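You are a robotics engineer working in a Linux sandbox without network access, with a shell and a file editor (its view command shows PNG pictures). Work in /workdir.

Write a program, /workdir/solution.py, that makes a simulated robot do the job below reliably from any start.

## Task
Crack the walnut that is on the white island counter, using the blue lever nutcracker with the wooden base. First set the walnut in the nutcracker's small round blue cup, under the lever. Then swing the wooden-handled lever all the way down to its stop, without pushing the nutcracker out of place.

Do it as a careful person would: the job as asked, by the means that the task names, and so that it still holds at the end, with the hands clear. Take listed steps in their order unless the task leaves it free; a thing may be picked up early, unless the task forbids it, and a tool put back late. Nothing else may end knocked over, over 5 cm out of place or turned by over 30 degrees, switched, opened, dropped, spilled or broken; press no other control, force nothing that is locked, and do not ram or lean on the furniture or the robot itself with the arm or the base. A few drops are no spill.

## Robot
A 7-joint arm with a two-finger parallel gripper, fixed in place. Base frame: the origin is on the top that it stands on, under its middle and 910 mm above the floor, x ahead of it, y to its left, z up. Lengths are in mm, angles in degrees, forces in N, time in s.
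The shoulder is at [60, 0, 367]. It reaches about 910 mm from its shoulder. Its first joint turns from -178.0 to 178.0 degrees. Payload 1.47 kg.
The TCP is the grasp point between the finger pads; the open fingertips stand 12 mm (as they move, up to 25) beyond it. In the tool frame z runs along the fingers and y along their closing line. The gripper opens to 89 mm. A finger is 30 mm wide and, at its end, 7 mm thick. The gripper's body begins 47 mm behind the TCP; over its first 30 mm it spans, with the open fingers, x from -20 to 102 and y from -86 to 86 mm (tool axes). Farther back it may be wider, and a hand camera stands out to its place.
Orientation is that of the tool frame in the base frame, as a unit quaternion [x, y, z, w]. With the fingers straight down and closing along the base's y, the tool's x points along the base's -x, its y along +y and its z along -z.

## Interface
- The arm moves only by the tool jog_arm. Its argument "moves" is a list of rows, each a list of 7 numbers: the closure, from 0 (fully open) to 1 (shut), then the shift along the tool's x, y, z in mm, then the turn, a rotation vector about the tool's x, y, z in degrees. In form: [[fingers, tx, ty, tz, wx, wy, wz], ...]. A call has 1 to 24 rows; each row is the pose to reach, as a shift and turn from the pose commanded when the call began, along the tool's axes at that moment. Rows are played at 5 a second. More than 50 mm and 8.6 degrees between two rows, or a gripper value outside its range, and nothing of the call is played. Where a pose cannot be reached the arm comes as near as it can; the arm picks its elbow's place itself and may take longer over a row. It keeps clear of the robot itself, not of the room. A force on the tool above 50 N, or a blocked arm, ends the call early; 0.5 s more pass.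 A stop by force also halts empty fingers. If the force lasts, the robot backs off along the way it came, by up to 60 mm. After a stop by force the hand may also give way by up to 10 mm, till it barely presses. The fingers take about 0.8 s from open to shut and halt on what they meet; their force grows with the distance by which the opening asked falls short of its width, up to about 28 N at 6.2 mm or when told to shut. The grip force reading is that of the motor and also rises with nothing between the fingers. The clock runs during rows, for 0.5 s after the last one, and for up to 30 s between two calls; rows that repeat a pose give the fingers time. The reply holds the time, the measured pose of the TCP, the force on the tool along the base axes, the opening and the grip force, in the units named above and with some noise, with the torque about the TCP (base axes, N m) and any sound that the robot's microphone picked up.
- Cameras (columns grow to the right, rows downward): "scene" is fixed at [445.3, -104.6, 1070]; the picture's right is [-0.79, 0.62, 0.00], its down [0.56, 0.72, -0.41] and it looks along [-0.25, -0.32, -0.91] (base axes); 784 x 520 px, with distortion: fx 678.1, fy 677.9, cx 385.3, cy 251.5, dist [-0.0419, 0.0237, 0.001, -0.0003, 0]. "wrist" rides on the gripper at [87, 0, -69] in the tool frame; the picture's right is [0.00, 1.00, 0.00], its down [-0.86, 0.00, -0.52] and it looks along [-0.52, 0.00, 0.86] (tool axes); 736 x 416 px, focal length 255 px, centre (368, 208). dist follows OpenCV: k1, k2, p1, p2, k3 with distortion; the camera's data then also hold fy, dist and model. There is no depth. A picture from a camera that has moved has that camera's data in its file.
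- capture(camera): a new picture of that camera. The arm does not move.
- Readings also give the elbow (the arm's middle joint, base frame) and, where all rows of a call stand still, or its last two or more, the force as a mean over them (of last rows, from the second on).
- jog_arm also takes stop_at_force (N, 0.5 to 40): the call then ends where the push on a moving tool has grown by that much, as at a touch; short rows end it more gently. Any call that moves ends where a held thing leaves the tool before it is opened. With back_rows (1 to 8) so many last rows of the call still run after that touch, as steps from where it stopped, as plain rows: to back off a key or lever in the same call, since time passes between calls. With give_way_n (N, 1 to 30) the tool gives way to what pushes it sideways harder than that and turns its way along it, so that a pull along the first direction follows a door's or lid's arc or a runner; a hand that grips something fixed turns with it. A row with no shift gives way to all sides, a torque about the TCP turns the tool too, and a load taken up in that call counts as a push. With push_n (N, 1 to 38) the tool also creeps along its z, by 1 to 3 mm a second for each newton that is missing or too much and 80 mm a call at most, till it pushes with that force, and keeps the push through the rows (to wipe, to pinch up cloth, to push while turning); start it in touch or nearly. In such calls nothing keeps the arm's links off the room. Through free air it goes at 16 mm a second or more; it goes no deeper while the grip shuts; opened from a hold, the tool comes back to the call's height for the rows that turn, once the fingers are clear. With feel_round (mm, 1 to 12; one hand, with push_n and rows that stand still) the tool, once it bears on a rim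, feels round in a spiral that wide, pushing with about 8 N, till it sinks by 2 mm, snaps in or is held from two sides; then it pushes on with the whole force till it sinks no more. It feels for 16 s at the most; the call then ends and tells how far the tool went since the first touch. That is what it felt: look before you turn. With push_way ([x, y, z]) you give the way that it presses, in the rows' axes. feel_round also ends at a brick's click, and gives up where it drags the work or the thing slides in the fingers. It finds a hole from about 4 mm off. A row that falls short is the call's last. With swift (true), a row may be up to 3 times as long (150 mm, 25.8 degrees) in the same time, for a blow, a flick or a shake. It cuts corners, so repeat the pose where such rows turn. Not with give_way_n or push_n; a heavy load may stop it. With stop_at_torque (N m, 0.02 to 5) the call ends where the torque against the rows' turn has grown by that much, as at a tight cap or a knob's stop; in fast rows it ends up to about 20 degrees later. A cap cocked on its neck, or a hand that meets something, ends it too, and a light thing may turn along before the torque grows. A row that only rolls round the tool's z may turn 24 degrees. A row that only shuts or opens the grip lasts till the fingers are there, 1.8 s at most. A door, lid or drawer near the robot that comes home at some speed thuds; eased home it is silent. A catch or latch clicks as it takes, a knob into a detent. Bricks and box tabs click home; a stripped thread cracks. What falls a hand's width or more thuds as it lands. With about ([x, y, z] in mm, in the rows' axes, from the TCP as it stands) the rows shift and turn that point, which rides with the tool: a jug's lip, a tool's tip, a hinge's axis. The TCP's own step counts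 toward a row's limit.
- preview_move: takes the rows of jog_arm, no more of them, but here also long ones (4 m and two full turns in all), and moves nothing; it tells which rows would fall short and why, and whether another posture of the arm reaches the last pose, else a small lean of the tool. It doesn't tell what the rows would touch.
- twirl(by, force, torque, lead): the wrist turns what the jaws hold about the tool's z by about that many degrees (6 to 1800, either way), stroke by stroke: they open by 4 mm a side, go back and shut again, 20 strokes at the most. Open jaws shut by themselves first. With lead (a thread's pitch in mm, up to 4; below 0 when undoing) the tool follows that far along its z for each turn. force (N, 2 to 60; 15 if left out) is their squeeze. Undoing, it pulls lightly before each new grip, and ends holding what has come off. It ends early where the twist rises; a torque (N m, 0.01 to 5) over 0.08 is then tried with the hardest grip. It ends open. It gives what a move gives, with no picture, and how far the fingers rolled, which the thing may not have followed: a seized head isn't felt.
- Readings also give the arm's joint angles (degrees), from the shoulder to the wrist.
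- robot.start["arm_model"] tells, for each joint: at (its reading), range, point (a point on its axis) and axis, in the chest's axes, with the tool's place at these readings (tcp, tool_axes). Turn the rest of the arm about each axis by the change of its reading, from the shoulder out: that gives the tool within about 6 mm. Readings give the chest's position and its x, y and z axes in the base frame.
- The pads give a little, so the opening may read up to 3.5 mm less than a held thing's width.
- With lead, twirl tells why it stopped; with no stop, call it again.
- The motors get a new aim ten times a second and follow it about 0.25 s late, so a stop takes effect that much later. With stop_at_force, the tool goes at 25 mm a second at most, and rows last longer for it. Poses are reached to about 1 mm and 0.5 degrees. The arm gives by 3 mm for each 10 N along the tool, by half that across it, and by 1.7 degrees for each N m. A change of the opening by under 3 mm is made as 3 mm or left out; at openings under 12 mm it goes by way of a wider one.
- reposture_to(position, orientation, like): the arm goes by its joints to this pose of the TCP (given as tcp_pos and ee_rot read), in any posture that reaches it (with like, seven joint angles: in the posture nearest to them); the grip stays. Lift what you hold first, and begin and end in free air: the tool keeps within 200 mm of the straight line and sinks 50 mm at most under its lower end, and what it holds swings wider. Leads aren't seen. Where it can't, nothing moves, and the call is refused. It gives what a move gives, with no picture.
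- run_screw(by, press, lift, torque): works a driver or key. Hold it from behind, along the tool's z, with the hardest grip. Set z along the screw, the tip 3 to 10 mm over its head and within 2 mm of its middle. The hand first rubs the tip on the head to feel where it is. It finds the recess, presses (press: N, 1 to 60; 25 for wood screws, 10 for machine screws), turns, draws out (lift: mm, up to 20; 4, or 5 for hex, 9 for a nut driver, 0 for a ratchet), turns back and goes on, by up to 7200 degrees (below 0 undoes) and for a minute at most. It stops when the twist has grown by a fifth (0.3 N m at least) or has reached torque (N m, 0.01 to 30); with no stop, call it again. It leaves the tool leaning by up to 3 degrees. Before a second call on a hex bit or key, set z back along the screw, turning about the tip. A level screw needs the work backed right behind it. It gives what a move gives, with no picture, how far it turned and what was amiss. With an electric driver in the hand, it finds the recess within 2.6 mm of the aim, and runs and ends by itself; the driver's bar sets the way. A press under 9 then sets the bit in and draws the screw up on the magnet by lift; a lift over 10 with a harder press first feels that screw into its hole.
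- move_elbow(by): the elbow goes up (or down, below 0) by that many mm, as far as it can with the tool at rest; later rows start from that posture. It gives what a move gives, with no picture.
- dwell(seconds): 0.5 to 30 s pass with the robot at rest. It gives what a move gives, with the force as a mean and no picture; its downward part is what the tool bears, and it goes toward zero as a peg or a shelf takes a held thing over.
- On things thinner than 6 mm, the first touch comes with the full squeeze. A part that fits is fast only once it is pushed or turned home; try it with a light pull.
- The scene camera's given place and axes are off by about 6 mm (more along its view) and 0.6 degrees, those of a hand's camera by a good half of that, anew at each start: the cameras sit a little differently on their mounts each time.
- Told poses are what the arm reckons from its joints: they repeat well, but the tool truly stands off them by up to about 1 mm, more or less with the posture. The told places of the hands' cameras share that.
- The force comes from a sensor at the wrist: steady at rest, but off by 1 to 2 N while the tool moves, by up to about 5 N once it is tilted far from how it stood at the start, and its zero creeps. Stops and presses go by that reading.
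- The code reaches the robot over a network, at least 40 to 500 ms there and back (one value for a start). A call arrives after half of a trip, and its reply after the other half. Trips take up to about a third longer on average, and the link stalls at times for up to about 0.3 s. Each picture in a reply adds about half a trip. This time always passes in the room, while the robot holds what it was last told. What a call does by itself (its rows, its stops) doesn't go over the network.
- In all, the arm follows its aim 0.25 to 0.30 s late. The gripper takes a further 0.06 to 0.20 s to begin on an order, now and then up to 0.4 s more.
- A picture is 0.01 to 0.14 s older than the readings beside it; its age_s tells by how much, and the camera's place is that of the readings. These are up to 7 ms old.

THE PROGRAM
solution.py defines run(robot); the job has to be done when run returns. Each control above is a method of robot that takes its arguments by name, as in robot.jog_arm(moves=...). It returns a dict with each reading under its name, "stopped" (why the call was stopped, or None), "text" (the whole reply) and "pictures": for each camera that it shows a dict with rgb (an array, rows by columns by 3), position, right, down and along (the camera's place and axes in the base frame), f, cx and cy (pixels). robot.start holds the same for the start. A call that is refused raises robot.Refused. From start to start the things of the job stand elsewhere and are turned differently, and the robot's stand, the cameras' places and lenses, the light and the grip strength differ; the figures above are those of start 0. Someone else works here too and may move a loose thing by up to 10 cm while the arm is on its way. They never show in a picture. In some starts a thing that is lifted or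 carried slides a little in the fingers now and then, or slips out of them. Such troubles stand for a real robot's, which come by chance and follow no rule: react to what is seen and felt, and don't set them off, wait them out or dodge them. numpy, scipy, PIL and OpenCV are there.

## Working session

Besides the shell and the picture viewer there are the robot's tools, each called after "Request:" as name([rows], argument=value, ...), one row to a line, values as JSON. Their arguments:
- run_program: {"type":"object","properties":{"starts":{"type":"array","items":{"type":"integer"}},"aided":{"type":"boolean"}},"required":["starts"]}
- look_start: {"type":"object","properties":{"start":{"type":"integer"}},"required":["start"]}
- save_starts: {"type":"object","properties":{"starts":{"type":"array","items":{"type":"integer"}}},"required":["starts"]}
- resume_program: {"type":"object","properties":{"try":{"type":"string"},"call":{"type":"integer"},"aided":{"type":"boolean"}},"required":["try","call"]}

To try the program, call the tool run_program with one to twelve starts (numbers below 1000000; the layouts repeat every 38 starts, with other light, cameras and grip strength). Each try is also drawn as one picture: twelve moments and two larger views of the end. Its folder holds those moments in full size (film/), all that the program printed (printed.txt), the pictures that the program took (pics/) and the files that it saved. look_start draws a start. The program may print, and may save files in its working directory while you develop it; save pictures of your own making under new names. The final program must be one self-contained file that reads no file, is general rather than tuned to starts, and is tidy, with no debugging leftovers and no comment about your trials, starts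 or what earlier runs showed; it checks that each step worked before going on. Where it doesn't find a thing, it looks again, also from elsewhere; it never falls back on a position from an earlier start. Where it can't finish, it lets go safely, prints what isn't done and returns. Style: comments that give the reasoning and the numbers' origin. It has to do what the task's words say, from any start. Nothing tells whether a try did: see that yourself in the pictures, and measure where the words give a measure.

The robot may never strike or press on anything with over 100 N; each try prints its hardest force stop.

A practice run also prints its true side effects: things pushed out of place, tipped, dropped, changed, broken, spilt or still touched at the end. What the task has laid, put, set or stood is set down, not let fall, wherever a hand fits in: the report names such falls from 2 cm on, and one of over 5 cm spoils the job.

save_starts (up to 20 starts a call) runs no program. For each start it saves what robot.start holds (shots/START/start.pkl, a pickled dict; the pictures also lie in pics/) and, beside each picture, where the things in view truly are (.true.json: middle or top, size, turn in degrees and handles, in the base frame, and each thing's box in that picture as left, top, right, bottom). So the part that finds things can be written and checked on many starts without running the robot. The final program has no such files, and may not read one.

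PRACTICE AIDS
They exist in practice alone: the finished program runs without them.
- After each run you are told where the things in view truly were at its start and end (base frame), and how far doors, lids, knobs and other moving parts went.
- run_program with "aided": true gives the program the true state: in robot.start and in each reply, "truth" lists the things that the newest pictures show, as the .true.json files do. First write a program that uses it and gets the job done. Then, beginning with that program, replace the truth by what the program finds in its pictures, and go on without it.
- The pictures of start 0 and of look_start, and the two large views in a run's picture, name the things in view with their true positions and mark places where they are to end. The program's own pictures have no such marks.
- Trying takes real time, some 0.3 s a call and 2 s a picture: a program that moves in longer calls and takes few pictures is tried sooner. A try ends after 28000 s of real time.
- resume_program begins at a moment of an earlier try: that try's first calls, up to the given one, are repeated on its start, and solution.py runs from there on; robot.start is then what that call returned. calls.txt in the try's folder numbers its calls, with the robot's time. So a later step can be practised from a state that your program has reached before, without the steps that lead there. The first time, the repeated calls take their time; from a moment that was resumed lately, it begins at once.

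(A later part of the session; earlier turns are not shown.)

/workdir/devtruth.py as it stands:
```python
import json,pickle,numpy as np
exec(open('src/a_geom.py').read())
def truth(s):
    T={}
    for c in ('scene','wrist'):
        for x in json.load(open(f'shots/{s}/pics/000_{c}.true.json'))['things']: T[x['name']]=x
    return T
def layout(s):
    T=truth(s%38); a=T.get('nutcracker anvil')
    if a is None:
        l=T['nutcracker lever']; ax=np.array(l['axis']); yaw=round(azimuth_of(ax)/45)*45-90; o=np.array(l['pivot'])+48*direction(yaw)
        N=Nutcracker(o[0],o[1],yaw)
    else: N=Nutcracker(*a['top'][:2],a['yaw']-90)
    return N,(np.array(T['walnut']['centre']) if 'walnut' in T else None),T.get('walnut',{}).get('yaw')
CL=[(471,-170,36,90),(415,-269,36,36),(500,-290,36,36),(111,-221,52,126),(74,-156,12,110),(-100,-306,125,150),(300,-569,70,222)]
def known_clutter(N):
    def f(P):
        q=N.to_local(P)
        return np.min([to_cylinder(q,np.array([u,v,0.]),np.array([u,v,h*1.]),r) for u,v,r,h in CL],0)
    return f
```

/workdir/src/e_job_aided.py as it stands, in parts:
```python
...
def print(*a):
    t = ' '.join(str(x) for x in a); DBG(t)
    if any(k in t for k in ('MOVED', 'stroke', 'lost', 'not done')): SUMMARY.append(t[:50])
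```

Request:
run_program(starts=[40,41,42,43,44,45,46,47,48,49,50,51])

```text
start 40: the program ran to its end; ended at 244 s after 120 calls; force stops 0; side effects: none; picture: runs/023_start40/film.png
truly, at the start (base frame, mm): walnut middle [120.0, -211.0, 15.0], turned -93.0 degrees; nutcracker anvil top [446.0, -403.0, 32.0], turned -135.0 degrees; nutcracker lever middle [406.0, -364.0, 204.0], turned to -0.0 degrees (shut 0.0, open 55.0)
truly, at the end (base frame, mm): nutcracker anvil top [446.0, -403.0, 32.0], turned -135.0 degrees; nutcracker lever middle [406.0, -364.0, 204.0], turned to -0.0 degrees (shut 0.0, open 55.0); nutcracker middle [398.0, -355.0, 51.0], turned -135.0 degrees; batter jug middle [518.0, -188.0, 63.0], turned -105.0 degrees
truly, parts that move: nutcracker lever turns from 0 (shut) to 55 (open) degrees: -0 at the start, -0 to 55 on the way, -0 at the end; waffle iron lid turns from 0 (shut) to 102 (open) degrees: -0 at the start, -0 to -0 on the way, -0 at the end; citrus press lever turns from 0 (shut) to 55 (open) degrees: -0 at the start, -0 to -0 on the way, -0 at the end; cookie mold drawer slides from 0 (shut) to 316 (open) mm: 0 at the start, 0 to 0 on the way, 0 at the end; napkin drawer slides from 0 (shut) to 316 (open) mm: 0 at the start, 0 to 0 on the way, 0 at the end; waffle iron switch turns from 0 (shut) to 44 (open) degrees: -0 at the start, -0 to -0 on the way, -0 at the end
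The walnut is cracked: the lever has been down to its stop.

start 41: the program ran to its end; ended at 137 s after 73 calls; force stops 0; side effects: none; picture: runs/023_start41/film.png
truly, at the start (base frame, mm): walnut middle [93.0, -196.0, 15.0], turned -85.0 degrees; nutcracker anvil top [446.0, -403.0, 32.0], turned -135.0 degrees; nutcracker lever middle [406.0, -364.0, 204.0], turned to -0.0 degrees (shut 0.0, open 55.0); batter jug middle [518.0, -188.0, 63.0], turned -105.0 degrees
truly, at the end (base frame, mm): nutcracker anvil top [446.0, -403.0, 32.0], turned -135.0 degrees; nutcracker lever middle [406.0, -364.0, 204.0], turned to -0.0 degrees (shut 0.0, open 55.0); nutcracker middle [398.0, -355.0, 51.0], turned -135.0 degrees; batter jug middle [518.0, -188.0, 63.0], turned -105.0 degrees
truly, parts that move: nutcracker lever turns from 0 (shut) to 55 (open) degrees: -0 at the start, -0 to 55 on the way, -0 at the end; waffle iron lid turns from 0 (shut) to 102 (open) degrees: -0 at the start, -0 to -0 on the way, -0 at the end; citrus press lever turns from 0 (shut) to 55 (open) degrees: -0 at the start, -0 to -0 on the way, -0 at the end; cookie mold drawer slides from 0 (shut) to 316 (open) mm: 0 at the start, 0 to 0 on the way, 0 at the end; napkin drawer slides from 0 (shut) to 316 (open) mm: 0 at the start, 0 to 0 on the way, 0 at the end; ramekin drawer slides from 0 (shut) to 316 (open) mm: 0 at the start, 0 to 0 on the way, 0 at the end; waffle iron switch turns from 0 (shut) to 44 (open) degrees: -0 at the start, -0 to -0 on the way, -0 at the end
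The walnut is cracked: the lever has been down to its stop.

start 42: the program ran to its end; ended at 176 s after 85 calls; force stops 0; side effects: none; picture: runs/023_start42/film.png
truly, at the start (base frame, mm): walnut middle [77.0, -159.0, 15.0], turned -134.0 degrees; nutcracker anvil top [30.0, -600.0, 32.0], turned 180.0 degrees; nutcracker lever middle [30.0, -544.0, 204.0], turned to -0.0 degrees (shut 0.0, open 55.0); canister lid middle [600.0, -300.0, 202.0], turned -90.0 degrees
truly, at the end (base frame, mm): nutcracker anvil top [30.0, -600.0, 32.0], turned 180.0 degrees; nutcracker lever middle [30.0, -544.0, 204.0], turned to -0.0 degrees (shut 0.0, open 55.0); nutcracker middle [30.0, -533.0, 51.0], turned 180.0 degrees; batter jug middle [233.0, -500.0, 63.0], turned -150.0 degrees
truly, parts that move: nutcracker lever turns from 0 (shut) to 55 (open) degrees: -0 at the start, -0 to 55 on the way, -0 at the end; citrus press lever turns from 0 (shut) to 55 (open) degrees: -0 at the start, -0 to -0 on the way, -0 at the end; cookie mold drawer slides from 0 (shut) to 316 (open) mm: 0 at the start, 0 to 0 on the way, 0 at the end; napkin drawer slides from 0 (shut) to 316 (open) mm: 0 at the start, 0 to 0 on the way, 0 at the end; waffle iron switch turns from 0 (shut) to 44 (open) degrees: -0 at the start, -0 to -0 on the way, -0 at the end; waffle iron lid turns from 0 (shut) to 102 (open) degrees: -0 at the start, -0 to -0 on the way, -0 at the end
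The walnut is cracked: the lever has been down to its stop.

start 43: the program ran to its end; ended at 141 s after 74 calls; force stops 0; side effects: none; picture: runs/023_start43/film.png
truly, at the start (base frame, mm): walnut middle [247.0, -212.0, 15.0], turned 33.0 degrees; nutcracker anvil top [445.0, -403.0, 32.0], turned -135.0 degrees; nutcracker lever middle [406.0, -364.0, 204.0], turned to -0.0 degrees (shut 0.0, open 55.0)
truly, at the end (base frame, mm): nutcracker anvil top [446.0, -403.0, 32.0], turned -135.0 degrees; nutcracker lever middle [406.0, -364.0, 204.0], turned to -0.0 degrees (shut 0.0, open 55.0); nutcracker middle [398.0, -355.0, 51.0], turned -135.0 degrees; batter jug middle [518.0, -188.0, 63.0], turned -105.0 degrees
truly, parts that move: nutcracker lever turns from 0 (shut) to 55 (open) degrees: -0 at the start, -0 to 55 on the way, -0 at the end; waffle iron lid turns from 0 (shut) to 102 (open) degrees: -0 at the start, -0 to -0 on the way, -0 at the end; citrus press lever turns from 0 (shut) to 55 (open) degrees: -0 at the start, -0 to -0 on the way, -0 at the end; napkin drawer slides from 0 (shut) to 316 (open) mm: 0 at the start, 0 to 0 on the way, 0 at the end; cookie mold drawer slides from 0 (shut) to 316 (open) mm: 0 at the start, 0 to 0 on the way, 0 at the end; waffle iron switch turns from 0 (shut) to 44 (open) degrees: -0 at the start, -0 to -0 on the way, -0 at the end
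The walnut is cracked: the lever has been down to its stop.

start 44: the program ran to its end; ended at 154 s after 74 calls; force stops 0; side effects: none; picture: runs/023_start44/film.png
truly, at the start (base frame, mm): walnut middle [155.0, -276.0, 15.0], turned 43.0 degrees; nutcracker anvil top [481.0, -438.0, 32.0], turned -135.0 degrees; nutcracker lever middle [442.0, -399.0, 204.0], turned to -0.0 degrees (shut 0.0, open 55.0)
truly, at the end (base frame, mm): nutcracker anvil top [481.0, -438.0, 32.0], turned -135.0 degrees; nutcracker lever middle [442.0, -399.0, 204.0], turned to -0.0 degrees (shut 0.0, open 55.0); nutcracker middle [433.0, -391.0, 51.0], turned -135.0 degrees; batter jug middle [554.0, -224.0, 63.0], turned -105.0 degrees
truly, parts that move: nutcracker lever turns from 0 (shut) to 55 (open) degrees: -0 at the start, -0 to 55 on the way, -0 at the end; citrus press lever turns from 0 (shut) to 55 (open) degrees: -0 at the start, -0 to -0 on the way, -0 at the end; cookie mold drawer slides from 0 (shut) to 316 (open) mm: 0 at the start, 0 to 0 on the way, 0 at the end; napkin drawer slides from 0 (shut) to 316 (open) mm: 0 at the start, 0 to 0 on the way, 0 at the end; waffle iron switch turns from 0 (shut) to 44 (open) degrees: -0 at the start, -0 to -0 on the way, -0 at the end; waffle iron lid turns from 0 (shut) to 102 (open) degrees: -0 at the start, -0 to -0 on the way, -0 at the end
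The walnut is cracked: the lever has been down to its stop.

start 45: the program ran to its end; ended at 143 s after 73 calls; force stops 0; side effects: none; picture: runs/023_start45/film.png
truly, at the start (base frame, mm): walnut middle [163.0, -277.0, 15.0], turned -18.0 degrees; nutcracker anvil top [446.0, -403.0, 32.0], turned -135.0 degrees; nutcracker lever middle [406.0, -364.0, 204.0], turned to -0.0 degrees (shut 0.0, open 55.0); batter jug middle [518.0, -188.0, 63.0], turned -105.0 degrees; nutcracker middle [398.0, -355.0, 51.0], turned -135.0 degrees
truly, at the end (base frame, mm): nutcracker anvil top [446.0, -403.0, 32.0], turned -135.0 degrees; nutcracker lever middle [406.0, -364.0, 204.0], turned to -0.0 degrees (shut 0.0, open 55.0); nutcracker middle [398.0, -355.0, 51.0], turned -135.0 degrees; batter jug middle [518.0, -188.0, 63.0], turned -105.0 degrees
truly, parts that move: nutcracker lever turns from 0 (shut) to 55 (open) degrees: -0 at the start, -0 to 55 on the way, -0 at the end; waffle iron lid turns from 0 (shut) to 102 (open) degrees: -0 at the start, -0 to -0 on the way, -0 at the end; citrus press lever turns from 0 (shut) to 55 (open) degrees: -0 at the start, -0 to -0 on the way, -0 at the end; cookie mold drawer slides from 0 (shut) to 316 (open) mm: 0 at the start, 0 to 0 on the way, 0 at the end; napkin drawer slides from 0 (shut) to 316 (open) mm: 0 at the start, 0 to 0 on the way, 0 at the end; waffle iron switch turns from 0 (shut) to 44 (open) degrees: -0 at the start, -0 to -0 on the way, -0 at the end
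The walnut is cracked: the lever has been down to its stop.

start 46: the program ran to its end; ended at 137 s after 74 calls; force stops 0; side effects: none; picture: runs/023_start46/film.png
truly, at the start (base frame, mm): walnut middle [143.0, -298.0, 15.0], turned -54.0 degrees; nutcracker anvil top [445.0, -403.0, 32.0], turned -135.0 degrees; nutcracker lever middle [406.0, -364.0, 204.0], turned to -0.0 degrees (shut 0.0, open 55.0)
truly, at the end (base frame, mm): nutcracker anvil top [446.0, -403.0, 32.0], turned -135.0 degrees; nutcracker lever middle [406.0, -364.0, 204.0], turned to -0.0 degrees (shut 0.0, open 55.0); nutcracker middle [398.0, -355.0, 51.0], turned -135.0 degrees; batter jug middle [518.0, -188.0, 63.0], turned -105.0 degrees
truly, parts that move: nutcracker lever turns from 0 (shut) to 55 (open) degrees: -0 at the start, -0 to 55 on the way, -0 at the end; waffle iron lid turns from 0 (shut) to 102 (open) degrees: -0 at the start, -0 to -0 on the way, -0 at the end; citrus press lever turns from 0 (shut) to 55 (open) degrees: -0 at the start, -0 to -0 on the way, -0 at the end; cookie mold drawer slides from 0 (shut) to 316 (open) mm: 0 at the start, 0 to 0 on the way, 0 at the end; napkin drawer slides from 0 (shut) to 316 (open) mm: 0 at the start, 0 to 0 on the way, 0 at the end; waffle iron switch turns from 0 (shut) to 44 (open) degrees: -0 at the start, -0 to -0 on the way, -0 at the end
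The walnut is cracked: the lever has been down to its stop.

start 47: the program ran to its end; ended at 131 s after 73 calls; force stops 0; side effects: none; picture: runs/023_start47/film.png
truly, at the start (base frame, mm): walnut middle [240.0, -293.0, 15.0], turned -163.0 degrees; nutcracker anvil top [481.0, -438.0, 32.0], turned -135.0 degrees; nutcracker lever middle [442.0, -399.0, 204.0], turned to -0.0 degrees (shut 0.0, open 55.0)
truly, at the end (base frame, mm): nutcracker anvil top [481.0, -438.0, 32.0], turned -135.0 degrees; nutcracker lever middle [442.0, -399.0, 204.0], turned to -0.0 degrees (shut 0.0, open 55.0); nutcracker middle [433.0, -391.0, 51.0], turned -135.0 degrees; batter jug middle [554.0, -224.0, 63.0], turned -105.0 degrees
truly, parts that move: nutcracker lever turns from 0 (shut) to 55 (open) degrees: -0 at the start, -0 to 55 on the way, -0 at the end; citrus press lever turns from 0 (shut) to 55 (open) degrees: -0 at the start, -0 to -0 on the way, -0 at the end; napkin drawer slides from 0 (shut) to 316 (open) mm: 0 at the start, 0 to 0 on the way, 0 at the end; cookie mold drawer slides from 0 (shut) to 316 (open) mm: 0 at the start, 0 to 0 on the way, 0 at the end; waffle iron switch turns from 0 (shut) to 44 (open) degrees: -0 at the start, -0 to -0 on the way, -0 at the end; waffle iron lid turns from 0 (shut) to 102 (open) degrees: -0 at the start, -0 to -0 on the way, -0 at the end
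The walnut is cracked: the lever has been down to its stop.

start 48: the program ran to its end; ended at 131 s after 63 calls; force stops 0; side effects: nutcracker was pushed out of place; nutcracker lever was not taken as far as it goes; picture: runs/023_start48/film.png
truly, at the start (base frame, mm): walnut middle [175.0, -4.0, 15.0], turned -100.0 degrees; nutcracker anvil top [446.0, -403.0, 32.0], turned -135.0 degrees; nutcracker lever middle [406.0, -364.0, 204.0], turned to -0.0 degrees (shut 0.0, open 55.0); citrus press lever middle [193.0, 293.0, 339.0], turned to -0.0 degrees (shut 0.0, open 55.0); canister lid middle [636.0, 212.0, 202.0], turned -45.0 degrees; batter jug middle [518.0, -188.0, 63.0], turned -105.0 degrees; small tumbler middle [233.0, 50.0, 45.0], turned -45.0 degrees; orange half middle [343.0, 81.0, 18.0], turned -45.0 degrees
truly, at the end (base frame, mm): walnut middle [175.0, -4.0, 15.0], turned -100.0 degrees; nutcracker anvil top [466.0, -370.0, 32.0], turned -160.0 degrees; nutcracker lever middle [446.0, -318.0, 204.0], turned to -0.0 degrees (shut 0.0, open 55.0)
truly, parts that move: nutcracker lever turns from 0 (shut) to 55 (open) degrees: -0 at the start, -0 to -0 on the way, -0 at the end; citrus press lever turns from 0 (shut) to 55 (open) degrees: -0 at the start, -0 to -0 on the way, -0 at the end; waffle iron lid turns from 0 (shut) to 102 (open) degrees: -0 at the start, -0 to -0 on the way, -0 at the end; cookie mold drawer slides from 0 (shut) to 316 (open) mm: 0 at the start, 0 to 0 on the way, 0 at the end; napkin drawer slides from 0 (shut) to 316 (open) mm: 0 at the start, 0 to 0 on the way, 0 at the end; waffle iron switch turns from 0 (shut) to 44 (open) degrees: -0 at the start, -0 to -0 on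 the way, -0 at the end
Not done, the walnut is not cracked: the hand cannot get at the walnut where it lies.

start 49: the program ran to its end; ended at 145 s after 73 calls; force stops 0; side effects: none; picture: runs/023_start49/film.png
truly, at the start (base frame, mm): walnut middle [228.0, -69.0, 15.0], turned -117.0 degrees; nutcracker anvil top [446.0, -403.0, 32.0], turned -135.0 degrees; nutcracker lever middle [406.0, -364.0, 204.0], turned to -0.0 degrees (shut 0.0, open 55.0); batter jug middle [518.0, -188.0, 63.0], turned -105.0 degrees; nutcracker middle [398.0, -355.0, 51.0], turned -135.0 degrees
truly, at the end (base frame, mm): nutcracker anvil top [446.0, -403.0, 32.0], turned -135.0 degrees; nutcracker lever middle [406.0, -364.0, 204.0], turned to -0.0 degrees (shut 0.0, open 55.0); nutcracker middle [398.0, -355.0, 51.0], turned -135.0 degrees; batter jug middle [518.0, -188.0, 63.0], turned -105.0 degrees
truly, parts that move: nutcracker lever turns from 0 (shut) to 55 (open) degrees: -0 at the start, -0 to 55 on the way, -0 at the end; waffle iron lid turns from 0 (shut) to 102 (open) degrees: -0 at the start, -0 to -0 on the way, -0 at the end; citrus press lever turns from 0 (shut) to 55 (open) degrees: -0 at the start, -0 to -0 on the way, -0 at the end; napkin drawer slides from 0 (shut) to 316 (open) mm: 0 at the start, 0 to 0 on the way, 0 at the end; cookie mold drawer slides from 0 (shut) to 316 (open) mm: 0 at the start, 0 to 0 on the way, 0 at the end; waffle iron switch turns from 0 (shut) to 44 (open) degrees: -0 at the start, -0 to -0 on the way, -0 at the end
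The walnut is cracked: the lever has been down to its stop.

start 50: the program ran to its end; ended at 146 s after 74 calls; force stops 0; side effects: none; picture: runs/023_start50/film.png
truly, at the start (base frame, mm): walnut middle [168.0, -10.0, 15.0], turned -34.0 degrees; nutcracker anvil top [446.0, -403.0, 32.0], turned -135.0 degrees; nutcracker lever middle [406.0, -364.0, 204.0], turned to -0.0 degrees (shut 0.0, open 55.0)
truly, at the end (base frame, mm): nutcracker anvil top [446.0, -403.0, 32.0], turned -135.0 degrees; nutcracker lever middle [406.0, -364.0, 204.0], turned to -0.0 degrees (shut 0.0, open 55.0); nutcracker middle [398.0, -355.0, 51.0], turned -135.0 degrees; batter jug middle [518.0, -188.0, 63.0], turned -105.0 degrees
truly, parts that move: nutcracker lever turns from 0 (shut) to 55 (open) degrees: -0 at the start, -0 to 55 on the way, -0 at the end; waffle iron lid turns from 0 (shut) to 102 (open) degrees: -0 at the start, -0 to -0 on the way, -0 at the end; citrus press lever turns from 0 (shut) to 55 (open) degrees: -0 at the start, -0 to -0 on the way, -0 at the end; napkin drawer slides from 0 (shut) to 316 (open) mm: 0 at the start, 0 to 0 on the way, 0 at the end; cookie mold drawer slides from 0 (shut) to 316 (open) mm: 0 at the start, 0 to 0 on the way, 0 at the end; waffle iron switch turns from 0 (shut) to 44 (open) degrees: -0 at the start, -0 to -0 on the way, -0 at the end
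The walnut is cracked: the lever has been down to its stop.

start 51: the program ran to its end; ended at 137 s after 73 calls; force stops 0; side effects: none; picture: runs/023_start51/film.png
truly, at the start (base frame, mm): walnut middle [337.0, -171.0, 15.0], turned 178.0 degrees; nutcracker anvil top [481.0, -438.0, 32.0], turned -135.0 degrees; nutcracker lever middle [442.0, -399.0, 204.0], turned to -0.0 degrees (shut 0.0, open 55.0); batter jug middle [554.0, -224.0, 63.0], turned -105.0 degrees; nutcracker middle [433.0, -391.0, 51.0], turned -135.0 degrees
truly, at the end (base frame, mm): nutcracker anvil top [481.0, -438.0, 32.0], turned -135.0 degrees; nutcracker lever middle [442.0, -399.0, 204.0], turned to -0.0 degrees (shut 0.0, open 55.0); nutcracker middle [433.0, -391.0, 51.0], turned -135.0 degrees; batter jug middle [554.0, -224.0, 63.0], turned -105.0 degrees
truly, parts that move: nutcracker lever turns from 0 (shut) to 55 (open) degrees: -0 at the start, -0 to 55 on the way, -0 at the end; citrus press lever turns from 0 (shut) to 55 (open) degrees: -0 at the start, -0 to -0 on the way, -0 at the end; napkin drawer slides from 0 (shut) to 316 (open) mm: 0 at the start, 0 to 0 on the way, 0 at the end; cookie mold drawer slides from 0 (shut) to 316 (open) mm: 0 at the start, 0 to 0 on the way, 0 at the end; waffle iron switch turns from 0 (shut) to 44 (open) degrees: -0 at the start, -0 to -0 on the way, -0 at the end; waffle iron lid turns from 0 (shut) to 102 (open) degrees: -0 at the start, -0 to -0 on the way, -0 at the end
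The walnut is cracked: the lever has been down to its stop.
```

```bash
cd /workdir && grep -v "  route" runs/023_start48/dbg.txt | cut -c1-220; echo; grep -n "route" runs/023_start48/dbg.txt | wc -l
```

```text
   at [416.  -41.5 428. ] [-41.3   5.    8. ] [-7.  0.  0.] [134, -102, -24, 112, -71, 156, -175] E -312 [-0.1, -0.4, -0.3] 89.0  
   repost [457.         -46.7        419.6         -6.67155366   0.
   0.        ] [-5.8, -15.4, -0.8, 117.6, -0.2, 77.8, 0.2]
   at [457.8 -46.4 459.5] [ 0.5  0.3 -0.5] [-7. 15.  0.] [-6, -27, -1, 126, 0, 67, 0] E 0 [-0.4, -0.6, 0.0] 89.0  
## look 0 survey 8.2
spot 1.0 [1. 1. 1. 1. 1.]
   at [ -47.6 -384.4  400.2] [-0.1  0.9  0.2] [-106.   15.    0.] [-82, -29, -20, 135, -13, 58, 10] E -5 [0.0, -0.5, 0.0] 89.0  
## look 1 survey 14.2
   at [ 160.1 -386.6  400.5] [0.5 0.8 0.5] [-76.  15.   0.] [-64, -28, -10, 135, -6, 57, 5] E -2 [-0.4, -0.3, -0.2] 89.0  
## look 2 survey 16.7
   at [ 340.7 -285.   400.2] [0.8 0.7 0.2] [-46.  15.   0.] [-48, -27, 3, 135, 1, 57, -1] E 0 [-0.2, -0.3, -0.2] 89.0  
## look 3 survey 19.3
   at [ 445.6 -107.7  400.8] [ 0.3 -0.2  0.8] [-16.  15.   0.] [-32, -28, 14, 135, 9, 58, -7] E -2 [0.2, -0.3, 0.3] 89.0  
## look 4 survey 22.5
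   at [446.9  99.9 400.5] [-0.5  0.3  0.5] [14. 15.  0.] [-16, -30, 25, 135, 17, 59, -14] E -8 [-0.1, -0.3, -0.1] 89.0  
## look 5 survey 24.9
   at [336.9  41.4 400.4] [-0.1  0.4  0.4] [-152.   10.    0.] [-53, -49, 44, 130, 24, 96, 130] E -58 [0.0, -0.1, -0.4] 89.0  
## look 6 survey 31.2
   at [ 308.3 -129.3  401.1] [0.1 0.4 1.1] [-188.   10.    0.] [-73, -40, 35, 131, 15, 92, 141] E -27 [0.0, -0.3, 0.1] 89.0  
## look 7 survey 33.6
   at [ 185.3 -250.5  400.5] [0.7 0.3 0.5] [-224.   10.    0.] [-92, -34, 23, 132, 8, 89, 150] E -10 [0.3, -0.2, 0.2] 89.0  
## look 8 survey 36.2
   at [  13.3 -274.9  401. ] [-0.1  1.2  1. ] [-260.   10.    0.] [-109, -32, 9, 132, 1, 88, 158] E -3 [-0.3, -0.8, -0.5] 89.0  
## look 9 survey 38.6
   at [  -6.  -393.7  420.5] [0.6 0.7 0.5] [-100.    0.    0.] [-77, -17, -19, 118, -6, 78, 5] E -2 [0.0, -0.5, 0.0] 89.0  
   repost [  -6.7        -394.5         420.2         -99.58762842    0.
    0.        ] [-98.2, -15.5, -1.1, 117.7, -0.5, 77.6, 0.5]
spot 0.82 [1.   0.83 1.   0.99 1.  ]
fit [ 4.4596e+02 -4.0216e+02  1.3493e+02 -1.6300e+00 -1.7900e+00 -3.0000e-01
 -6.0000e-02  2.0000e-01 -1.7000e-01] 1065 0.84
nut [(1.0, [176.0, -4.0, 15.0]), (0.24, [427.0, -444.0, 39.0])]
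   grip 52.0 51.8 [-0.4, -0.4, 0.0]
grasps [(0.4, 1.5, 125, 55), (0.3, 1.3, 120, 55), (0.2, 1.6, 135, 55), (0.1, 1.4, 130, 55), (-0.0, 1.6, 120, 60), (-0.0, 1.5, 115, 60)]
   at [ -35.7 -572.1  398.1] [ 1.  -0.2 -1.9] [-100.    0.    0.] [-96, 22, -4, 77, 2, 82, -1] E -2 [0.5, -0.5, -0.4] 51.8  
   preview would fall short: row 19 (row 19: the arm would meet the robot's body; short by 21.0 mm and 255.0 degrees; another posture of the 
   preview would fall short: row 19 (row 19: the arm would meet the robot's body; short by 21.0 mm and 255.0 degrees; another posture of the 
   preview would fall short: row 17 (row 17: joint 1 at its end (1 is at the shoulder); short by 2.0 mm and 14.0 degrees; another posture of 
   preview every row is in reach
   at [ 112.  -430.1  351. ] [0.3 1.1 1.2] [32. 55.  0.] [-119, 22, 18, 96, 33, 103, -136] E -2 [-0.2, -0.3, 0.5] 51.8  
   at [221.8 -81.2  91.6] [3.  2.5 4.6] [118.  55.   0.] [-87, 32, 38, 143, -4, 65, -158] E -15 [0.4, -0.3, -0.2] 51.8  
   preview every row is in reach
   at [ 444.2 -321.3  310.3] [-1.4  0.9  0.3] [53. 28.  0.] [-87, 14, 39, 108, 20, 68, -111] E -3 [0.3, -0.4, 0.1] 51.8  
   at [ 576.9 -259.4  400. ] [-1.5  0.8  0. ] [53.  0.  0.] [-57, 25, 40, 78, -16, 83, -70] E -7 [-0.2, -0.3, 0.1] 51.8  
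   at [ 416.2 -177.4  420.7] [-1.3  2.   0.7] [-27.   0.   0.] [-68, -20, 35, 118, 11, 79, -10] E -7 [-0.2, -0.4, -0.2] 51.8  
   repost [ 417.4        -178.7         420.4         -26.64997569    0.
    0.        ] [-26.2, -15.4, -0.3, 117.5, -0.1, 78.0, 0.3]
   at [ 418.1 -180.   419.3] [ 0.3 -1.1 -0.7] [-27.   0.   0.] [-26, -15, 0, 117, 0, 78, 0] E 0 [-0.4, -0.4, 0.0] 51.8  
   repost [ 418.5        -178.9         420.6         -26.56505118    0.
    0.        ] [-26.1, -15.2, -0.3, 117.3, -0.1, 78.0, 0.3]
   at [ 336.1 -288.6  459. ] [-0.9 -0.  -1. ] [-46.  15.   0.] [-35, -28, -9, 126, -5, 67, 4] E -1 [-0.3, -0.2, 0.0] 51.8  
## look 10 survey 91.0
spot 0.84 [1.   0.95 0.94 1.   0.94]
   at [ -29.8 -390.4  397.8] [-0.4 -0.5 -2.2] [-103.   15.    0.] [-76, -29, -22, 135, -14, 58, 11] E -6 [-0.1, -0.4, -0.5] 51.8  
## look 11 survey 94.6
   at [ 177.7 -382.4  399. ] [ 0.2 -0.1 -1. ] [-73.  15.   0.] [-59, -28, -12, 135, -7, 57, 6] E -2 [0.1, -0.1, -0.1] 51.8  
## look 12 survey 97.0
   at [ 352.3 -271.9  399.6] [-0.7  0.4 -0.4] [-43.  15.   0.] [-44, -27, 0, 135, 0, 57, 0] E 0 [-0.5, -0.6, 0.3] 51.8  
## look 13 survey 99.6
   at [449.5 -88.5 399.8] [-0.4  0.9 -0.2] [-13.  15.   0.] [-26, -28, 11, 135, 7, 57, -6] E -2 [-0.3, 0.2, 0.1] 51.8  
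## look 14 survey 102.0
   at [440.6 117.9 400. ] [-1.7  0.4  0. ] [17. 15.  0.] [-10, -30, 23, 135, 15, 58, -12] E -7 [-0.2, -0.3, -0.3] 51.8  
## look 15 survey 104.6
   at [333.3  53.9 399.4] [-1.5  0.1 -0.6] [-149.   10.    0.] [-50, -49, 43, 131, 23, 96, 130] E -57 [-0.3, -0.2, -0.4] 51.8  
## look 16 survey 110.0
   at [ 312.8 -118.3  399.4] [-1.1 -0.4 -0.6] [-185.   10.    0.] [-70, -40, 34, 132, 15, 91, 140] E -26 [-0.1, 0.0, 0.3] 51.8  
## look 17 survey 112.5
   at [ 194.8 -245.4  398.8] [-1.3 -0.7 -1.2] [-221.   10.    0.] [-88, -34, 22, 132, 8, 89, 149] E -9 [0.0, -1.0, 0.1] 51.8  
## look 18 survey 114.9
   at [  25.6 -278.9  398.3] [-0.7 -0.9 -1.7] [-257.   10.    0.] [-106, -31, 8, 132, 1, 88, 158] E -1 [-0.5, -0.3, 0.0] 51.8  
## look 19 survey 117.4
   at [  11.6 -397.8  418.5] [-0.3 -0.7 -1.5] [-97.   0.   0.] [-73, -16, -21, 117, -6, 78, 5] E -2 [-0.2, -0.1, -0.3] 51.8  
   repost [  11.8        -396.8         420.2         -96.91201617    0.
    0.        ] [-98.2, -15.7, 1.0, 117.9, 0.4, 77.5, -0.5]
spot 0.76 [1.   0.86 0.98 0.97 0.93]
fit [ 4.6651e+02 -3.6939e+02  1.1029e+02 -1.1300e+00 -2.7800e+00 -3.4000e-01
 -1.8000e-01  1.5000e-01 -2.1000e-01] 974 0.83
nut [(1.0, [176.0, -4.0, 15.0])]
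   grip 52.0 51.8 [-0.1, -0.3, -0.3]
grasps [(0.4, 1.5, 125, 55), (0.3, 1.3, 120, 55), (0.1, 1.4, 130, 55), (0.1, 1.4, 135, 55), (-0.1, 1.4, 115, 60), (-0.1, 1.5, 120, 60)]
   at [ -10.3 -575.9  398.6] [-0.4 -0.1 -1.4] [-97.   0.   0.] [-96, 21, -1, 77, 0, 82, 0] E -1 [-0.1, -0.6, 0.4] 51.8  

807
```

View /workdir/runs/023_start48/film.png

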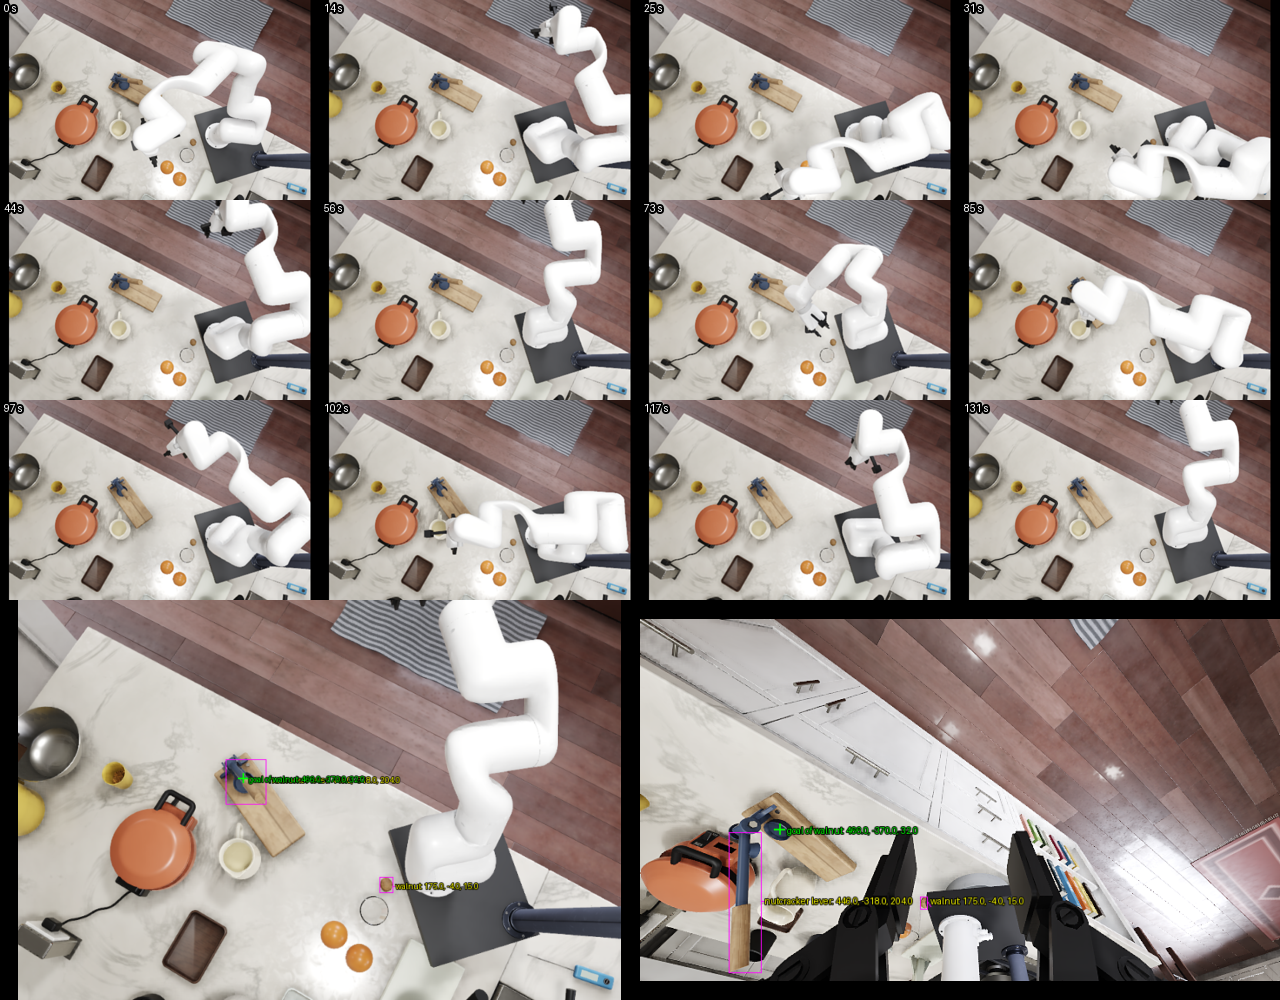

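```bash
cd /workdir && ls runs/023_start48/film; cat runs/023_start48/calls.txt | sed -n 24,36p | cut -c1-200; grep -n -B1 "every row" runs/023_start48/dbg.txt | cut -c1-260 | head -20; grep -n -A12 "at \[ 112" runs/023_start48/dbg.txt | cut -c1-260
```

```text
00_0s.png
01_14s.png
02_25s.png
03_31s.png
04_44s.png
05_56s.png
06_73s.png
07_85s.png
08_97s.png
09_102s.png
10_117s.png
11_131s.png
24 45.5 s reposture_to
25 50.0 s jog_arm
26 52.6 s jog_arm
27 56.4 s preview_move
28 56.9 s preview_move
29 58.3 s preview_move
30 59.2 s preview_move
31 64.8 s jog_arm
32 69.0 s jog_arm
33 72.8 s preview_move
34 79.2 s jog_arm
35 81.2 s jog_arm
36 84.8 s jog_arm
45-  route 100 [[198.0, -44.0, 60.0, 118.0, 55.0, 0.0], [324.0, -331.0, 74.0, -31.0, 68.0, 15.0]]
46:   preview every row is in reach
--
49-  route 100 [[222.0, -81.0, 92.0, 118.0, 55.0, 0.0], [277.0, -193.0, 130.0, 38.0, 55.0, 0.0], [313.0, -384.0, 220.0, 53.0, 55.0, 0.0], [578.0, -260.0, 400.0, 53.0, 0.0, 0.0]]
50:   preview every row is in reach
47:   at [ 112.  -430.1  351. ] [0.3 1.1 1.2] [32. 55.  0.] [-119, 22, 18, 96, 33, 103, -136] E -2 [-0.2, -0.3, 0.5] 51.8  
48-   at [221.8 -81.2  91.6] [3.  2.5 4.6] [118.  55.   0.] [-87, 32, 38, 143, -4, 65, -158] E -15 [0.4, -0.3, -0.2] 51.8  
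49-  route 100 [[222.0, -81.0, 92.0, 118.0, 55.0, 0.0], [277.0, -193.0, 130.0, 38.0, 55.0, 0.0], [313.0, -384.0, 220.0, 53.0, 55.0, 0.0], [578.0, -260.0, 400.0, 53.0, 0.0, 0.0]]
50-   preview every row is in reach
51-   at [ 444.2 -321.3  310.3] [-1.4  0.9  0.3] [53. 28.  0.] [-87, 14, 39, 108, 20, 68, -111] E -3 [0.3, -0.4, 0.1] 51.8  
52-   at [ 576.9 -259.4  400. ] [-1.5  0.8  0. ] [53.  0.  0.] [-57, 25, 40, 78, -16, 83, -70] E -7 [-0.2, -0.3, 0.1] 51.8  
53-   at [ 416.2 -177.4  420.7] [-1.3  2.   0.7] [-27.   0.   0.] [-68, -20, 35, 118, 11, 79, -10] E -7 [-0.2, -0.4, -0.2] 51.8  
54-   repost [ 417.4        -178.7         420.4         -26.64997569    0.
55-    0.        ] [-26.2, -15.4, -0.3, 117.5, -0.1, 78.0, 0.3]
56-   at [ 418.1 -180.   419.3] [ 0.3 -1.1 -0.7] [-27.   0.   0.] [-26, -15, 0, 117, 0, 78, 0] E 0 [-0.4, -0.4, 0.0] 51.8  
57-   repost [ 418.5        -178.9         420.6         -26.56505118    0.
58-    0.        ] [-26.1, -15.2, -0.3, 117.3, -0.1, 78.0, 0.3]
59-   at [ 336.1 -288.6  459. ] [-0.9 -0.  -1. ] [-46.  15.   0.] [-35, -28, -9, 126, -5, 67, 4] E -1 [-0.3, -0.2, 0.0] 51.8  
```

```bash
cd /workdir && grep -v "  route" runs/023_start40/dbg.txt | sed -n 28,200p | cut -c1-200 | grep -v survey | head -90
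```

```text
spot 0.85 [0.99 0.89 1.   1.   0.96]
fit [ 4.4553e+02 -4.0374e+02  1.3482e+02 -1.1200e+00 -3.2700e+00  1.8200e+00
 -1.3000e-01  3.9000e-01 -3.8000e-01] 1026 0.88
nut [(1.0, [120.0, -213.0, 15.0]), (0.37, [429.0, -444.0, 39.0]), (0.31, [485.0, -389.0, 39.0]), (0.25, [407.0, -417.0, 39.0])]
   grip 52.0 52.0 [0.6, -0.1, 0.4]
grasps [(19.8, 23.0, 90, 55), (19.6, 23.0, 95, 55), (19.5, 23.0, 100, 55), (19.5, 23.0, -100, 55), (19.4, 23.0, 105, 55), (19.4, 23.0, -105, 55)]
   at [ -41.  -571.1  400.2] [-1.   0.2  0.2] [-100.    0.    0.] [-97, 21, -5, 78, 2, 81, -1] E 0 [0.3, -0.5, 0.3] 52.0  
   preview every row is in reach
   at [   6.5 -373.6  169.8] [ 1.8 -0.7 -0.3] [13. 55.  0.] [-131, 27, 11, 119, 34, 79, -152] E -2 [0.1, 0.3, -0.3] 52.0  
   at [  35.2 -238.2   87.4] [ 2.9 -1.2  0.4] [16. 55.  0.] [-134, 26, 9, 142, 32, 63, -169] E -2 [0.2, 0.0, -0.2] 52.0  
## look 10 walnut_near 57.7
nut [(1.0, [119.0, -213.0, 15.0])]
   at [  84.4 -223.5   49.7] [ 4.1 -1.8  0.4] [16. 55.  0.] [-132, 32, 14, 146, 39, 53, -172] E -3 [-0.1, 0.1, -0.3] 52.0  
## look 11 walnut_near 61.6
nut [(1.0, [119.0, -213.0, 15.0])]
   at [ 111.5 -214.8   30.3] [ 4.7 -1.7  1.1] [16. 55.  0.] [-133, 37, 18, 148, 42, 46, -174] E -6 [0.3, -0.3, -0.5] 52.0  
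   grip 15.0 37.6 [0.2, -0.3, -0.5]
   at [  79.3 -226.1   61.1] [ 3.9 -1.2  0.7] [16. 55.  0.] [-134, 30, 15, 146, 37, 54, -170] E -4 [0.5, 0.0, -0.6] 37.6  
   preview every row is in reach
   at [ 326.5 -335.    77.1] [ 3.3 -3.1  3. ] [-31.  68.  15.] [-88, 34, 16, 151, 141, 66, -175] E -5 [0.2, 0.2, -0.6] 37.6  
## look 12 place 72.7
fit [ 4.4688e+02 -4.0514e+02  1.3547e+02 -1.1200e+00 -3.2700e+00  1.8200e+00
 -1.3000e-01  3.9000e-01 -3.8000e-01] 59 0.78
   at [ 400.2 -380.1   77.9] [ 3.2 -2.3  3.8] [-31.  68.  15.] [-78, 38, 17, 138, 149, 59, -172] E -6 [0.1, -0.2, -0.7] 37.6  
   at [ 399.9 -380.5   65.9] [-0.3 -0.4 35.8] [-31.  68.  15.] [-77, 40, 16, 137, 148, 59, -172] E 24 [-1.0, 0.4, -0.1] 37.6 stopped in row 9: the force on the tool changed by as much as was aske 
   at [ 400.3 -380.5   67.4] [0.4 0.  0. ] [-31.  68.  15.] [-77, 40, 16, 137, 148, 59, -172] E -7 [0.1, 0.2, -0.5] 37.6  
   grip 46.6 47.2 [0.2, 0.0, -0.5]
   at [ 359.9 -357.6   94.1] [-0.1 -0.6 -0. ] [-31.  68.  15.] [-80, 31, 14, 146, 144, 61, -170] E -4 [0.2, -0.1, -0.4] 47.2  
   preview every row is in reach
   at [ 434.3 -443.3  399.7] [ 1.2  0.7 -0.3] [30.  0.  0.] [-52, 21, 3, 78, -1, 81, -79] E 0 [0.3, -0.4, 0.3] 47.2  
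   at [ 317.3 -305.2  419.9] [-0.   1.  -0.1] [-50.   0.   0.] [-54, -16, 4, 118, 1, 78, -1] E -1 [0.0, -0.1, 0.1] 47.2  
   repost [ 317.6        -307.2         419.7         -49.95790986    0.
    0.        ] [-50.3, -15.2, 0.4, 117.4, -0.2, 77.9, 0.1]
   at [ 316.8 -306.6  420. ] [-0.2 -0.1  0. ] [-50.   0.   0.] [-50, -15, 0, 118, 0, 78, 0] E -1 [0.1, -0.3, 0.5] 47.2  
   repost [ 316.8        -306.6         420.          -50.01876534    0.
    0.        ] [-50.4, -15.3, 0.2, 117.5, 0.3, 77.9, -0.3]
   at [ 336.  -289.6  459.7] [-0.2 -0.3 -0.3] [-46.  15.   0.] [-48, -27, 2, 126, 1, 66, -1] E -1 [0.6, -0.1, 0.0] 47.2  
spot 1.0 [1. 1. 1. 1. 1.]
   at [ -51.2 -384.3  400.7] [-0.8  0.2  0.7] [-106.   15.    0.] [-82, -29, -20, 135, -13, 58, 10] E -5 [0.5, -0.1, 0.0] 47.2  
   at [ 157.2 -387.9  400.8] [0.6 0.3 0.8] [-76.  15.   0.] [-64, -28, -10, 135, -7, 57, 6] E -2 [0.1, 0.1, -0.2] 47.2  
   at [ 338.1 -287.4  400. ] [0.3 0.4 0. ] [-46.  15.   0.] [-49, -27, 3, 136, 1, 57, -1] E -1 [0.2, 0.1, 0.0] 47.2  
   at [ 444.4 -110.3  399.4] [-0.1  0.1 -0.6] [-16.  15.   0.] [-33, -28, 15, 135, 8, 57, -7] E -3 [0.4, -0.2, 0.1] 47.2  
   at [447.3  96.8 397.3] [-0.9  0.2 -2.7] [14. 15.  0.] [-16, -30, 26, 135, 16, 59, -13] E -8 [0.3, -0.1, 0.1] 47.2  
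   at [337.   38.7 398.2] [-0.3 -0.2 -1.8] [-152.   10.    0.] [-53, -49, 44, 131, 23, 96, 130] E -58 [0.7, 0.0, -0.1] 47.2  
   at [ 307.4 -131.2  399.2] [ 0.2  0.3 -0.8] [-188.   10.    0.] [-74, -40, 36, 131, 16, 92, 140] E -28 [0.5, -0.2, 0.0] 47.2  
   at [ 183.2 -251.4  400. ] [0.5 0.3 0. ] [-224.   10.    0.] [-92, -34, 23, 132, 8, 89, 150] E -10 [0.8, -0.2, -0.1] 47.2  
   at [  11.4 -275.5  400.9] [0.1 0.2 0.9] [-260.   10.    0.] [-109, -31, 9, 132, 1, 88, 158] E -2 [0.5, 0.0, 0.2] 47.2  
   at [  -9.4 -393.6  421.6] [0.2 0.3 1.6] [-100.    0.    0.] [-77, -17, -20, 118, -6, 78, 5] E -2 [1.0, 0.3, 0.0] 47.2  
   repost [  -9.3        -393.4         419.3        -100.02042761    0.
    0.        ] [-98.3, -15.8, -1.4, 118.2, -0.4, 77.3, 0.3]
spot 0.86 [0.98 0.91 0.98 1.   0.99]
fit [ 4.4550e+02 -4.0359e+02  1.3488e+02 -5.3000e-01 -3.9900e+00  1.8700e+00
 -2.5000e-01  3.3000e-01 -4.0000e-01] 977 0.86
nut [(0.73, [406.0, -373.0, 39.0]), (0.35, [429.0, -444.0, 39.0]), (0.23, [483.0, -385.0, 39.0]), (0.17, [404.0, -424.0, 39.0])]
   grip 52.0 52.0 [0.2, 0.1, 0.4]
grasps [(4.0, 4.7, 50, 55), (3.0, 4.4, 50, 60), (2.1, 4.1, 50, 65), (2.0, 2.6, 55, 55), (1.1, 2.3, 55, 60), (0.2, 0.7, 60, 55)]
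   at [ -41.7 -570.9  398.3] [-1.1  0.3 -1.7] [-100.    0.    0.] [-97, 22, -4, 77, 2, 82, -1] E -2 [0.2, 0.0, 0.7] 52.0  
   preview every row is in reach
   at [ 134.8 -452.3  220.9] [0.8 1.7 0.9] [29. 55.  0.] [-118, 34, 21, 101, 31, 85, -139] E -4 [0.0, 0.0, -0.2] 52.0  
   at [ 316.3 -375.3  113.3] [1.1 2.2 2.3] [ 3. 55.  0.] [-109, 31, 35, 135, 78, 39, -153] E -12 [0.6, -0.1, 0.0] 52.0  
## look 23 walnut_near 146.5
nut [(0.57, [406.0, -373.0, 39.0])]
   at [ 368.8 -375.2   74.1] [1.6 2.3 2.7] [ 3. 55.  0.] [-103, 42, 37, 128, 84, 30, -159] E -22 [0.6, 0.1, 0.2] 52.0  
## look 24 walnut_near 150.4
nut [(0.54, [406.0, -374.0, 39.0])]
   at [ 397.2 -374.9   54.1] [1.4 1.9 3.2] [ 3. 55.  0.] [-99, 48, 37, 124, 88, 28, -162] E -28 [-1.3, 0.1, 2.4] 52.0  
   grip 15.0 35.2 [-0.2, -2.1, 3.4]
   at [ 362.2 -375.7   86.5] [1.6 0.6 2.1] [ 3. 55.  0.] [-104, 40, 37, 130, 82, 32, -156] E -21 [0.2, 0.0, -0.6] 35.2  
   preview every row is in reach
   at [ 324.6 -330.3   77.1] [1.5 1.5 3. ] [-31.  68.  15.] [-90, 34, 17, 152, 141, 65, -175] E -4 [0.4, 0.6, -0.6] 35.2  
## look 25 place 160.5
fit [ 4.4706e+02 -4.0598e+02  1.3525e+02 -5.3000e-01 -3.9900e+00  1.8700e+00
 -2.5000e-01  3.3000e-01 -4.0000e-01] 58 0.83
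   at [ 399.1 -377.2   76.4] [1.8 1.3 2.3] [-31.  68.  15.] [-79, 38, 18, 138, 150, 58, -172] E -5 [0.4, -0.3, 0.1] 35.2  
   at [ 434.8 -401.6   74.1] [0.7 1.2 2.3] [-31.  68.  15.] [-72, 41, 16, 130, 152, 54, -169] E -4 [-0.4, -0.3, -0.7] 35.2  
## look 26 centre_over 166.2
centre [  4.1   2.9 -62. ] 0.375
   at [ 436.5 -403.    73.9] [0.6 0.8 2.1] [-31.  68.  15.] [-72, 41, 16, 130, 152, 54, -169] E -4 [0.2, -0.3, -0.5] 35.2  
   at [ 437.3 -401.7   66.5] [ 1.4  2.1 10.4] [-31.  68.  15.] [-72, 42, 15, 129, 152, 55, -169] E 2 [1.0, 1.1, -0.8] 35.2 stopped in row 6: the force on the tool changed by as much as was aske 
   at [ 437.3 -400.9   67.7] [ 0.   0.8 -0.3] [-31.  68.  15.] [-71, 42, 15, 130, 152, 55, -170] E -6 [-0.2, 0.5, -0.1] 35.2  
   grip 44.2 44.8 [-0.6, 0.9, 2.5]
   at [ 397.4 -379.4   94.8] [-0.1 -1.4  0.1] [-31.  68.  15.] [-74, 33, 14, 140, 149, 58, -168] E -4 [-0.1, -0.2, -0.1] 44.8  
   at [ 323.2 -333.3   74.6] [ 0.1 -1.5  0.5] [-31.  68.  15.] [-79, 33, 8, 152, 141, 69, -172] E -2 [0.4, -0.2, 0.1] 44.8  
## look 27 walnut_near 178.3
nut [(0.9, [453.0, -405.0, 47.0])]
   grip 0 0.0 [0.2, -0.1, -0.2]
   preview every row is in reach
   at [ 442.  -433.8  397. ] [ 1.1 -0.3  0.3] [28. -1. -4.] [-47, 21, -1, 78, -1, 81, -80] E -1 [0.1, 0.0, -0.3] 0.0  
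   at [ 410.  -368.   316.9] [ 0.5 -0.6  0.4] [-45. -30. -90.] [-47, 36, 1, 68, -1, 106, -91] E -1 [0.7, -0.6, 0.0] 0.0  
## look 28 crack 194.3
```

```bash
cd /workdir && python3 -c "
from PIL import Image
fs=['05_56s','06_73s','07_85s','08_97s']
ims=[Image.open(f'runs/023_start48/film/{f}.png') for f in fs]
print(ims[0].size)
W=Image.new('RGB',(1400,930))
for i,im in enumerate(ims): W.paste(im.resize((700,465)),((i%2)*700,(i//2)*465))
W.save('/tmp/s.png')"; grep -n "route" runs/023_start48/dbg.txt | sed -n 1,14p | cut -c1-230; cat t18.py
```

```text
(640, 400)
35:  route 60 [[-37.0, -572.0, 400.0, -100.0, 0.0, 0.0], [108.0, -457.0, 220.0, 26.0, 55.0, 0.0], [201.0, -194.0, 130.0, 26.0, 55.0, 0.0], [226.0, -80.0, 87.0, 123.0, 55.0, 0.0]]
36:  route 100 [[201.0, -42.0, 60.0, 123.0, 55.0, 0.0], [324.0, -331.0, 74.0, -31.0, 68.0, 15.0]]
38:  route 60 [[-37.0, -572.0, 400.0, -100.0, 0.0, 0.0], [-12.0, -454.0, 220.0, 11.0, 55.0, 0.0], [201.0, -194.0, 130.0, 26.0, 55.0, 0.0], [226.0, -80.0, 87.0, 123.0, 55.0, 0.0]]
39:  route 100 [[201.0, -42.0, 60.0, 123.0, 55.0, 0.0], [324.0, -331.0, 74.0, -31.0, 68.0, 15.0]]
41:  route 100 [[-37.0, -572.0, 400.0, -100.0, 0.0, 0.0], [-37.0, -572.0, 400.0, -20.0, 0.0, 0.0], [-17.0, -454.0, 370.0, 10.0, 55.0, 0.0], [219.0, -84.0, 87.0, 118.0, 55.0, 0.0]]
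42:  route 100 [[198.0, -44.0, 60.0, 118.0, 55.0, 0.0], [324.0, -331.0, 74.0, -31.0, 68.0, 15.0]]
44:  route 100 [[-37.0, -572.0, 400.0, -100.0, 0.0, 0.0], [-37.0, -572.0, 400.0, -20.0, 0.0, 0.0], [103.0, -458.0, 370.0, 25.0, 55.0, 0.0], [219.0, -84.0, 87.0, 118.0, 55.0, 0.0]]
45:  route 100 [[198.0, -44.0, 60.0, 118.0, 55.0, 0.0], [324.0, -331.0, 74.0, -31.0, 68.0, 15.0]]
49:  route 100 [[222.0, -81.0, 92.0, 118.0, 55.0, 0.0], [277.0, -193.0, 130.0, 38.0, 55.0, 0.0], [313.0, -384.0, 220.0, 53.0, 55.0, 0.0], [578.0, -260.0, 400.0, 53.0, 0.0, 0.0]]
90:  route 100 [[-10.0, -576.0, 400.0, -97.0, 0.0, 0.0], [-8.0, -576.0, 400.0, -17.0, 0.0, 0.0], [6.0, -457.0, 370.0, 13.0, 55.0, 0.0], [226.0, -80.0, 87.0, 123.0, 55.0, 0.0]]
91:  route 100 [[201.0, -42.0, 60.0, 123.0, 55.0, 0.0], [385.0, -253.0, 74.0, -56.0, 68.0, 15.0]]
92:  route 100 [[201.0, -42.0, 60.0, 123.0, 55.0, 0.0], [305.0, -155.0, 65.0, 48.0, 55.0, 0.0], [385.0, -253.0, 74.0, -56.0, 68.0, 15.0]]
93:  route 100 [[201.0, -42.0, 60.0, 123.0, 55.0, 0.0], [263.0, -128.0, 65.0, 48.0, 55.0, 0.0], [385.0, -253.0, 74.0, -56.0, 68.0, 15.0]]
94:  route 100 [[201.0, -42.0, 60.0, 123.0, 55.0, 0.0], [347.0, -182.0, 65.0, 48.0, 55.0, 0.0], [385.0, -253.0, 74.0, -56.0, 68.0, 15.0]]
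import sys,time,pickle,numpy as np,solution as S
from solution import *
from devtruth import layout,known_clutter
S.DBG=lambda *a:None
st=pickle.load(open('shots/0/start.pkl','rb')); K=Kinematics(st)
class A:
    def __init__(s,b):
        s.pose=around_robot(b,400,420); s.q=np.array([b,-15.3,0,117.5,0,78,0.]); s.opening=52; s.log=[]
    def joints(s): return s.q
    def width(s): return s.opening
    def set_opening(s,o): s.opening=o
    def can_follow(s,p): return True
    def follow(s,p,**k):
        q=K.play(s.q,[s.pose,*p])
        if q is None: s.log.append('X'); return False
        s.q,s.pose=q,p[-1]; s.log.append('%d(z%d J3 %d J7 %d)'%(len(p),max(x[2] for x in p),q[2],q[6])); return True
    def swing(s,p): return s.follow([p])
    def reposture(s,p): s.pose=p; s.q=np.array([bearing(p),-15.3,0,117.5,0,78,0.]); s.log.append('R')
def trial(s,w=None):
    N,w0,_=layout(s); N=Nutcracker(*N.place); w=w0 if w is None else w
    if w is None: return
    j=Job.__new__(Job); j.arm=A(bearing(N.origin)-54); j.kinematics=K; j.side=0; j.blocked=[]; j.room=Room(N,known_clutter(N))
    t=time.time()
    try:
        g=j.approach(w); j.arm.log.append('[g %d %d]'%(g[3]-bearing(w),g[4])); j.arm.follow([g,lifted(g)]); j.arm.opening=34
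        ok=j.travel(at_cup(N,j.side,130),[at_cup(N,j.side)],True); j.arm.follow([at_cup(N,j.side),at_cup(N,j.side,130)])
        f=j.go_over_handle(); j.arm.log.append('f%.2f'%f); j.withdraw()
    except Unfinished as e: j.arm.log.append('FAIL '+str(e))
    print(s,w[:2].round(),'%.0fs'%(time.time()-t),' '.join(j.arm.log[1:]),flush=True)
if __name__=='__main__':
    for s in range(int(sys.argv[1]),38,2): trial(s)
```

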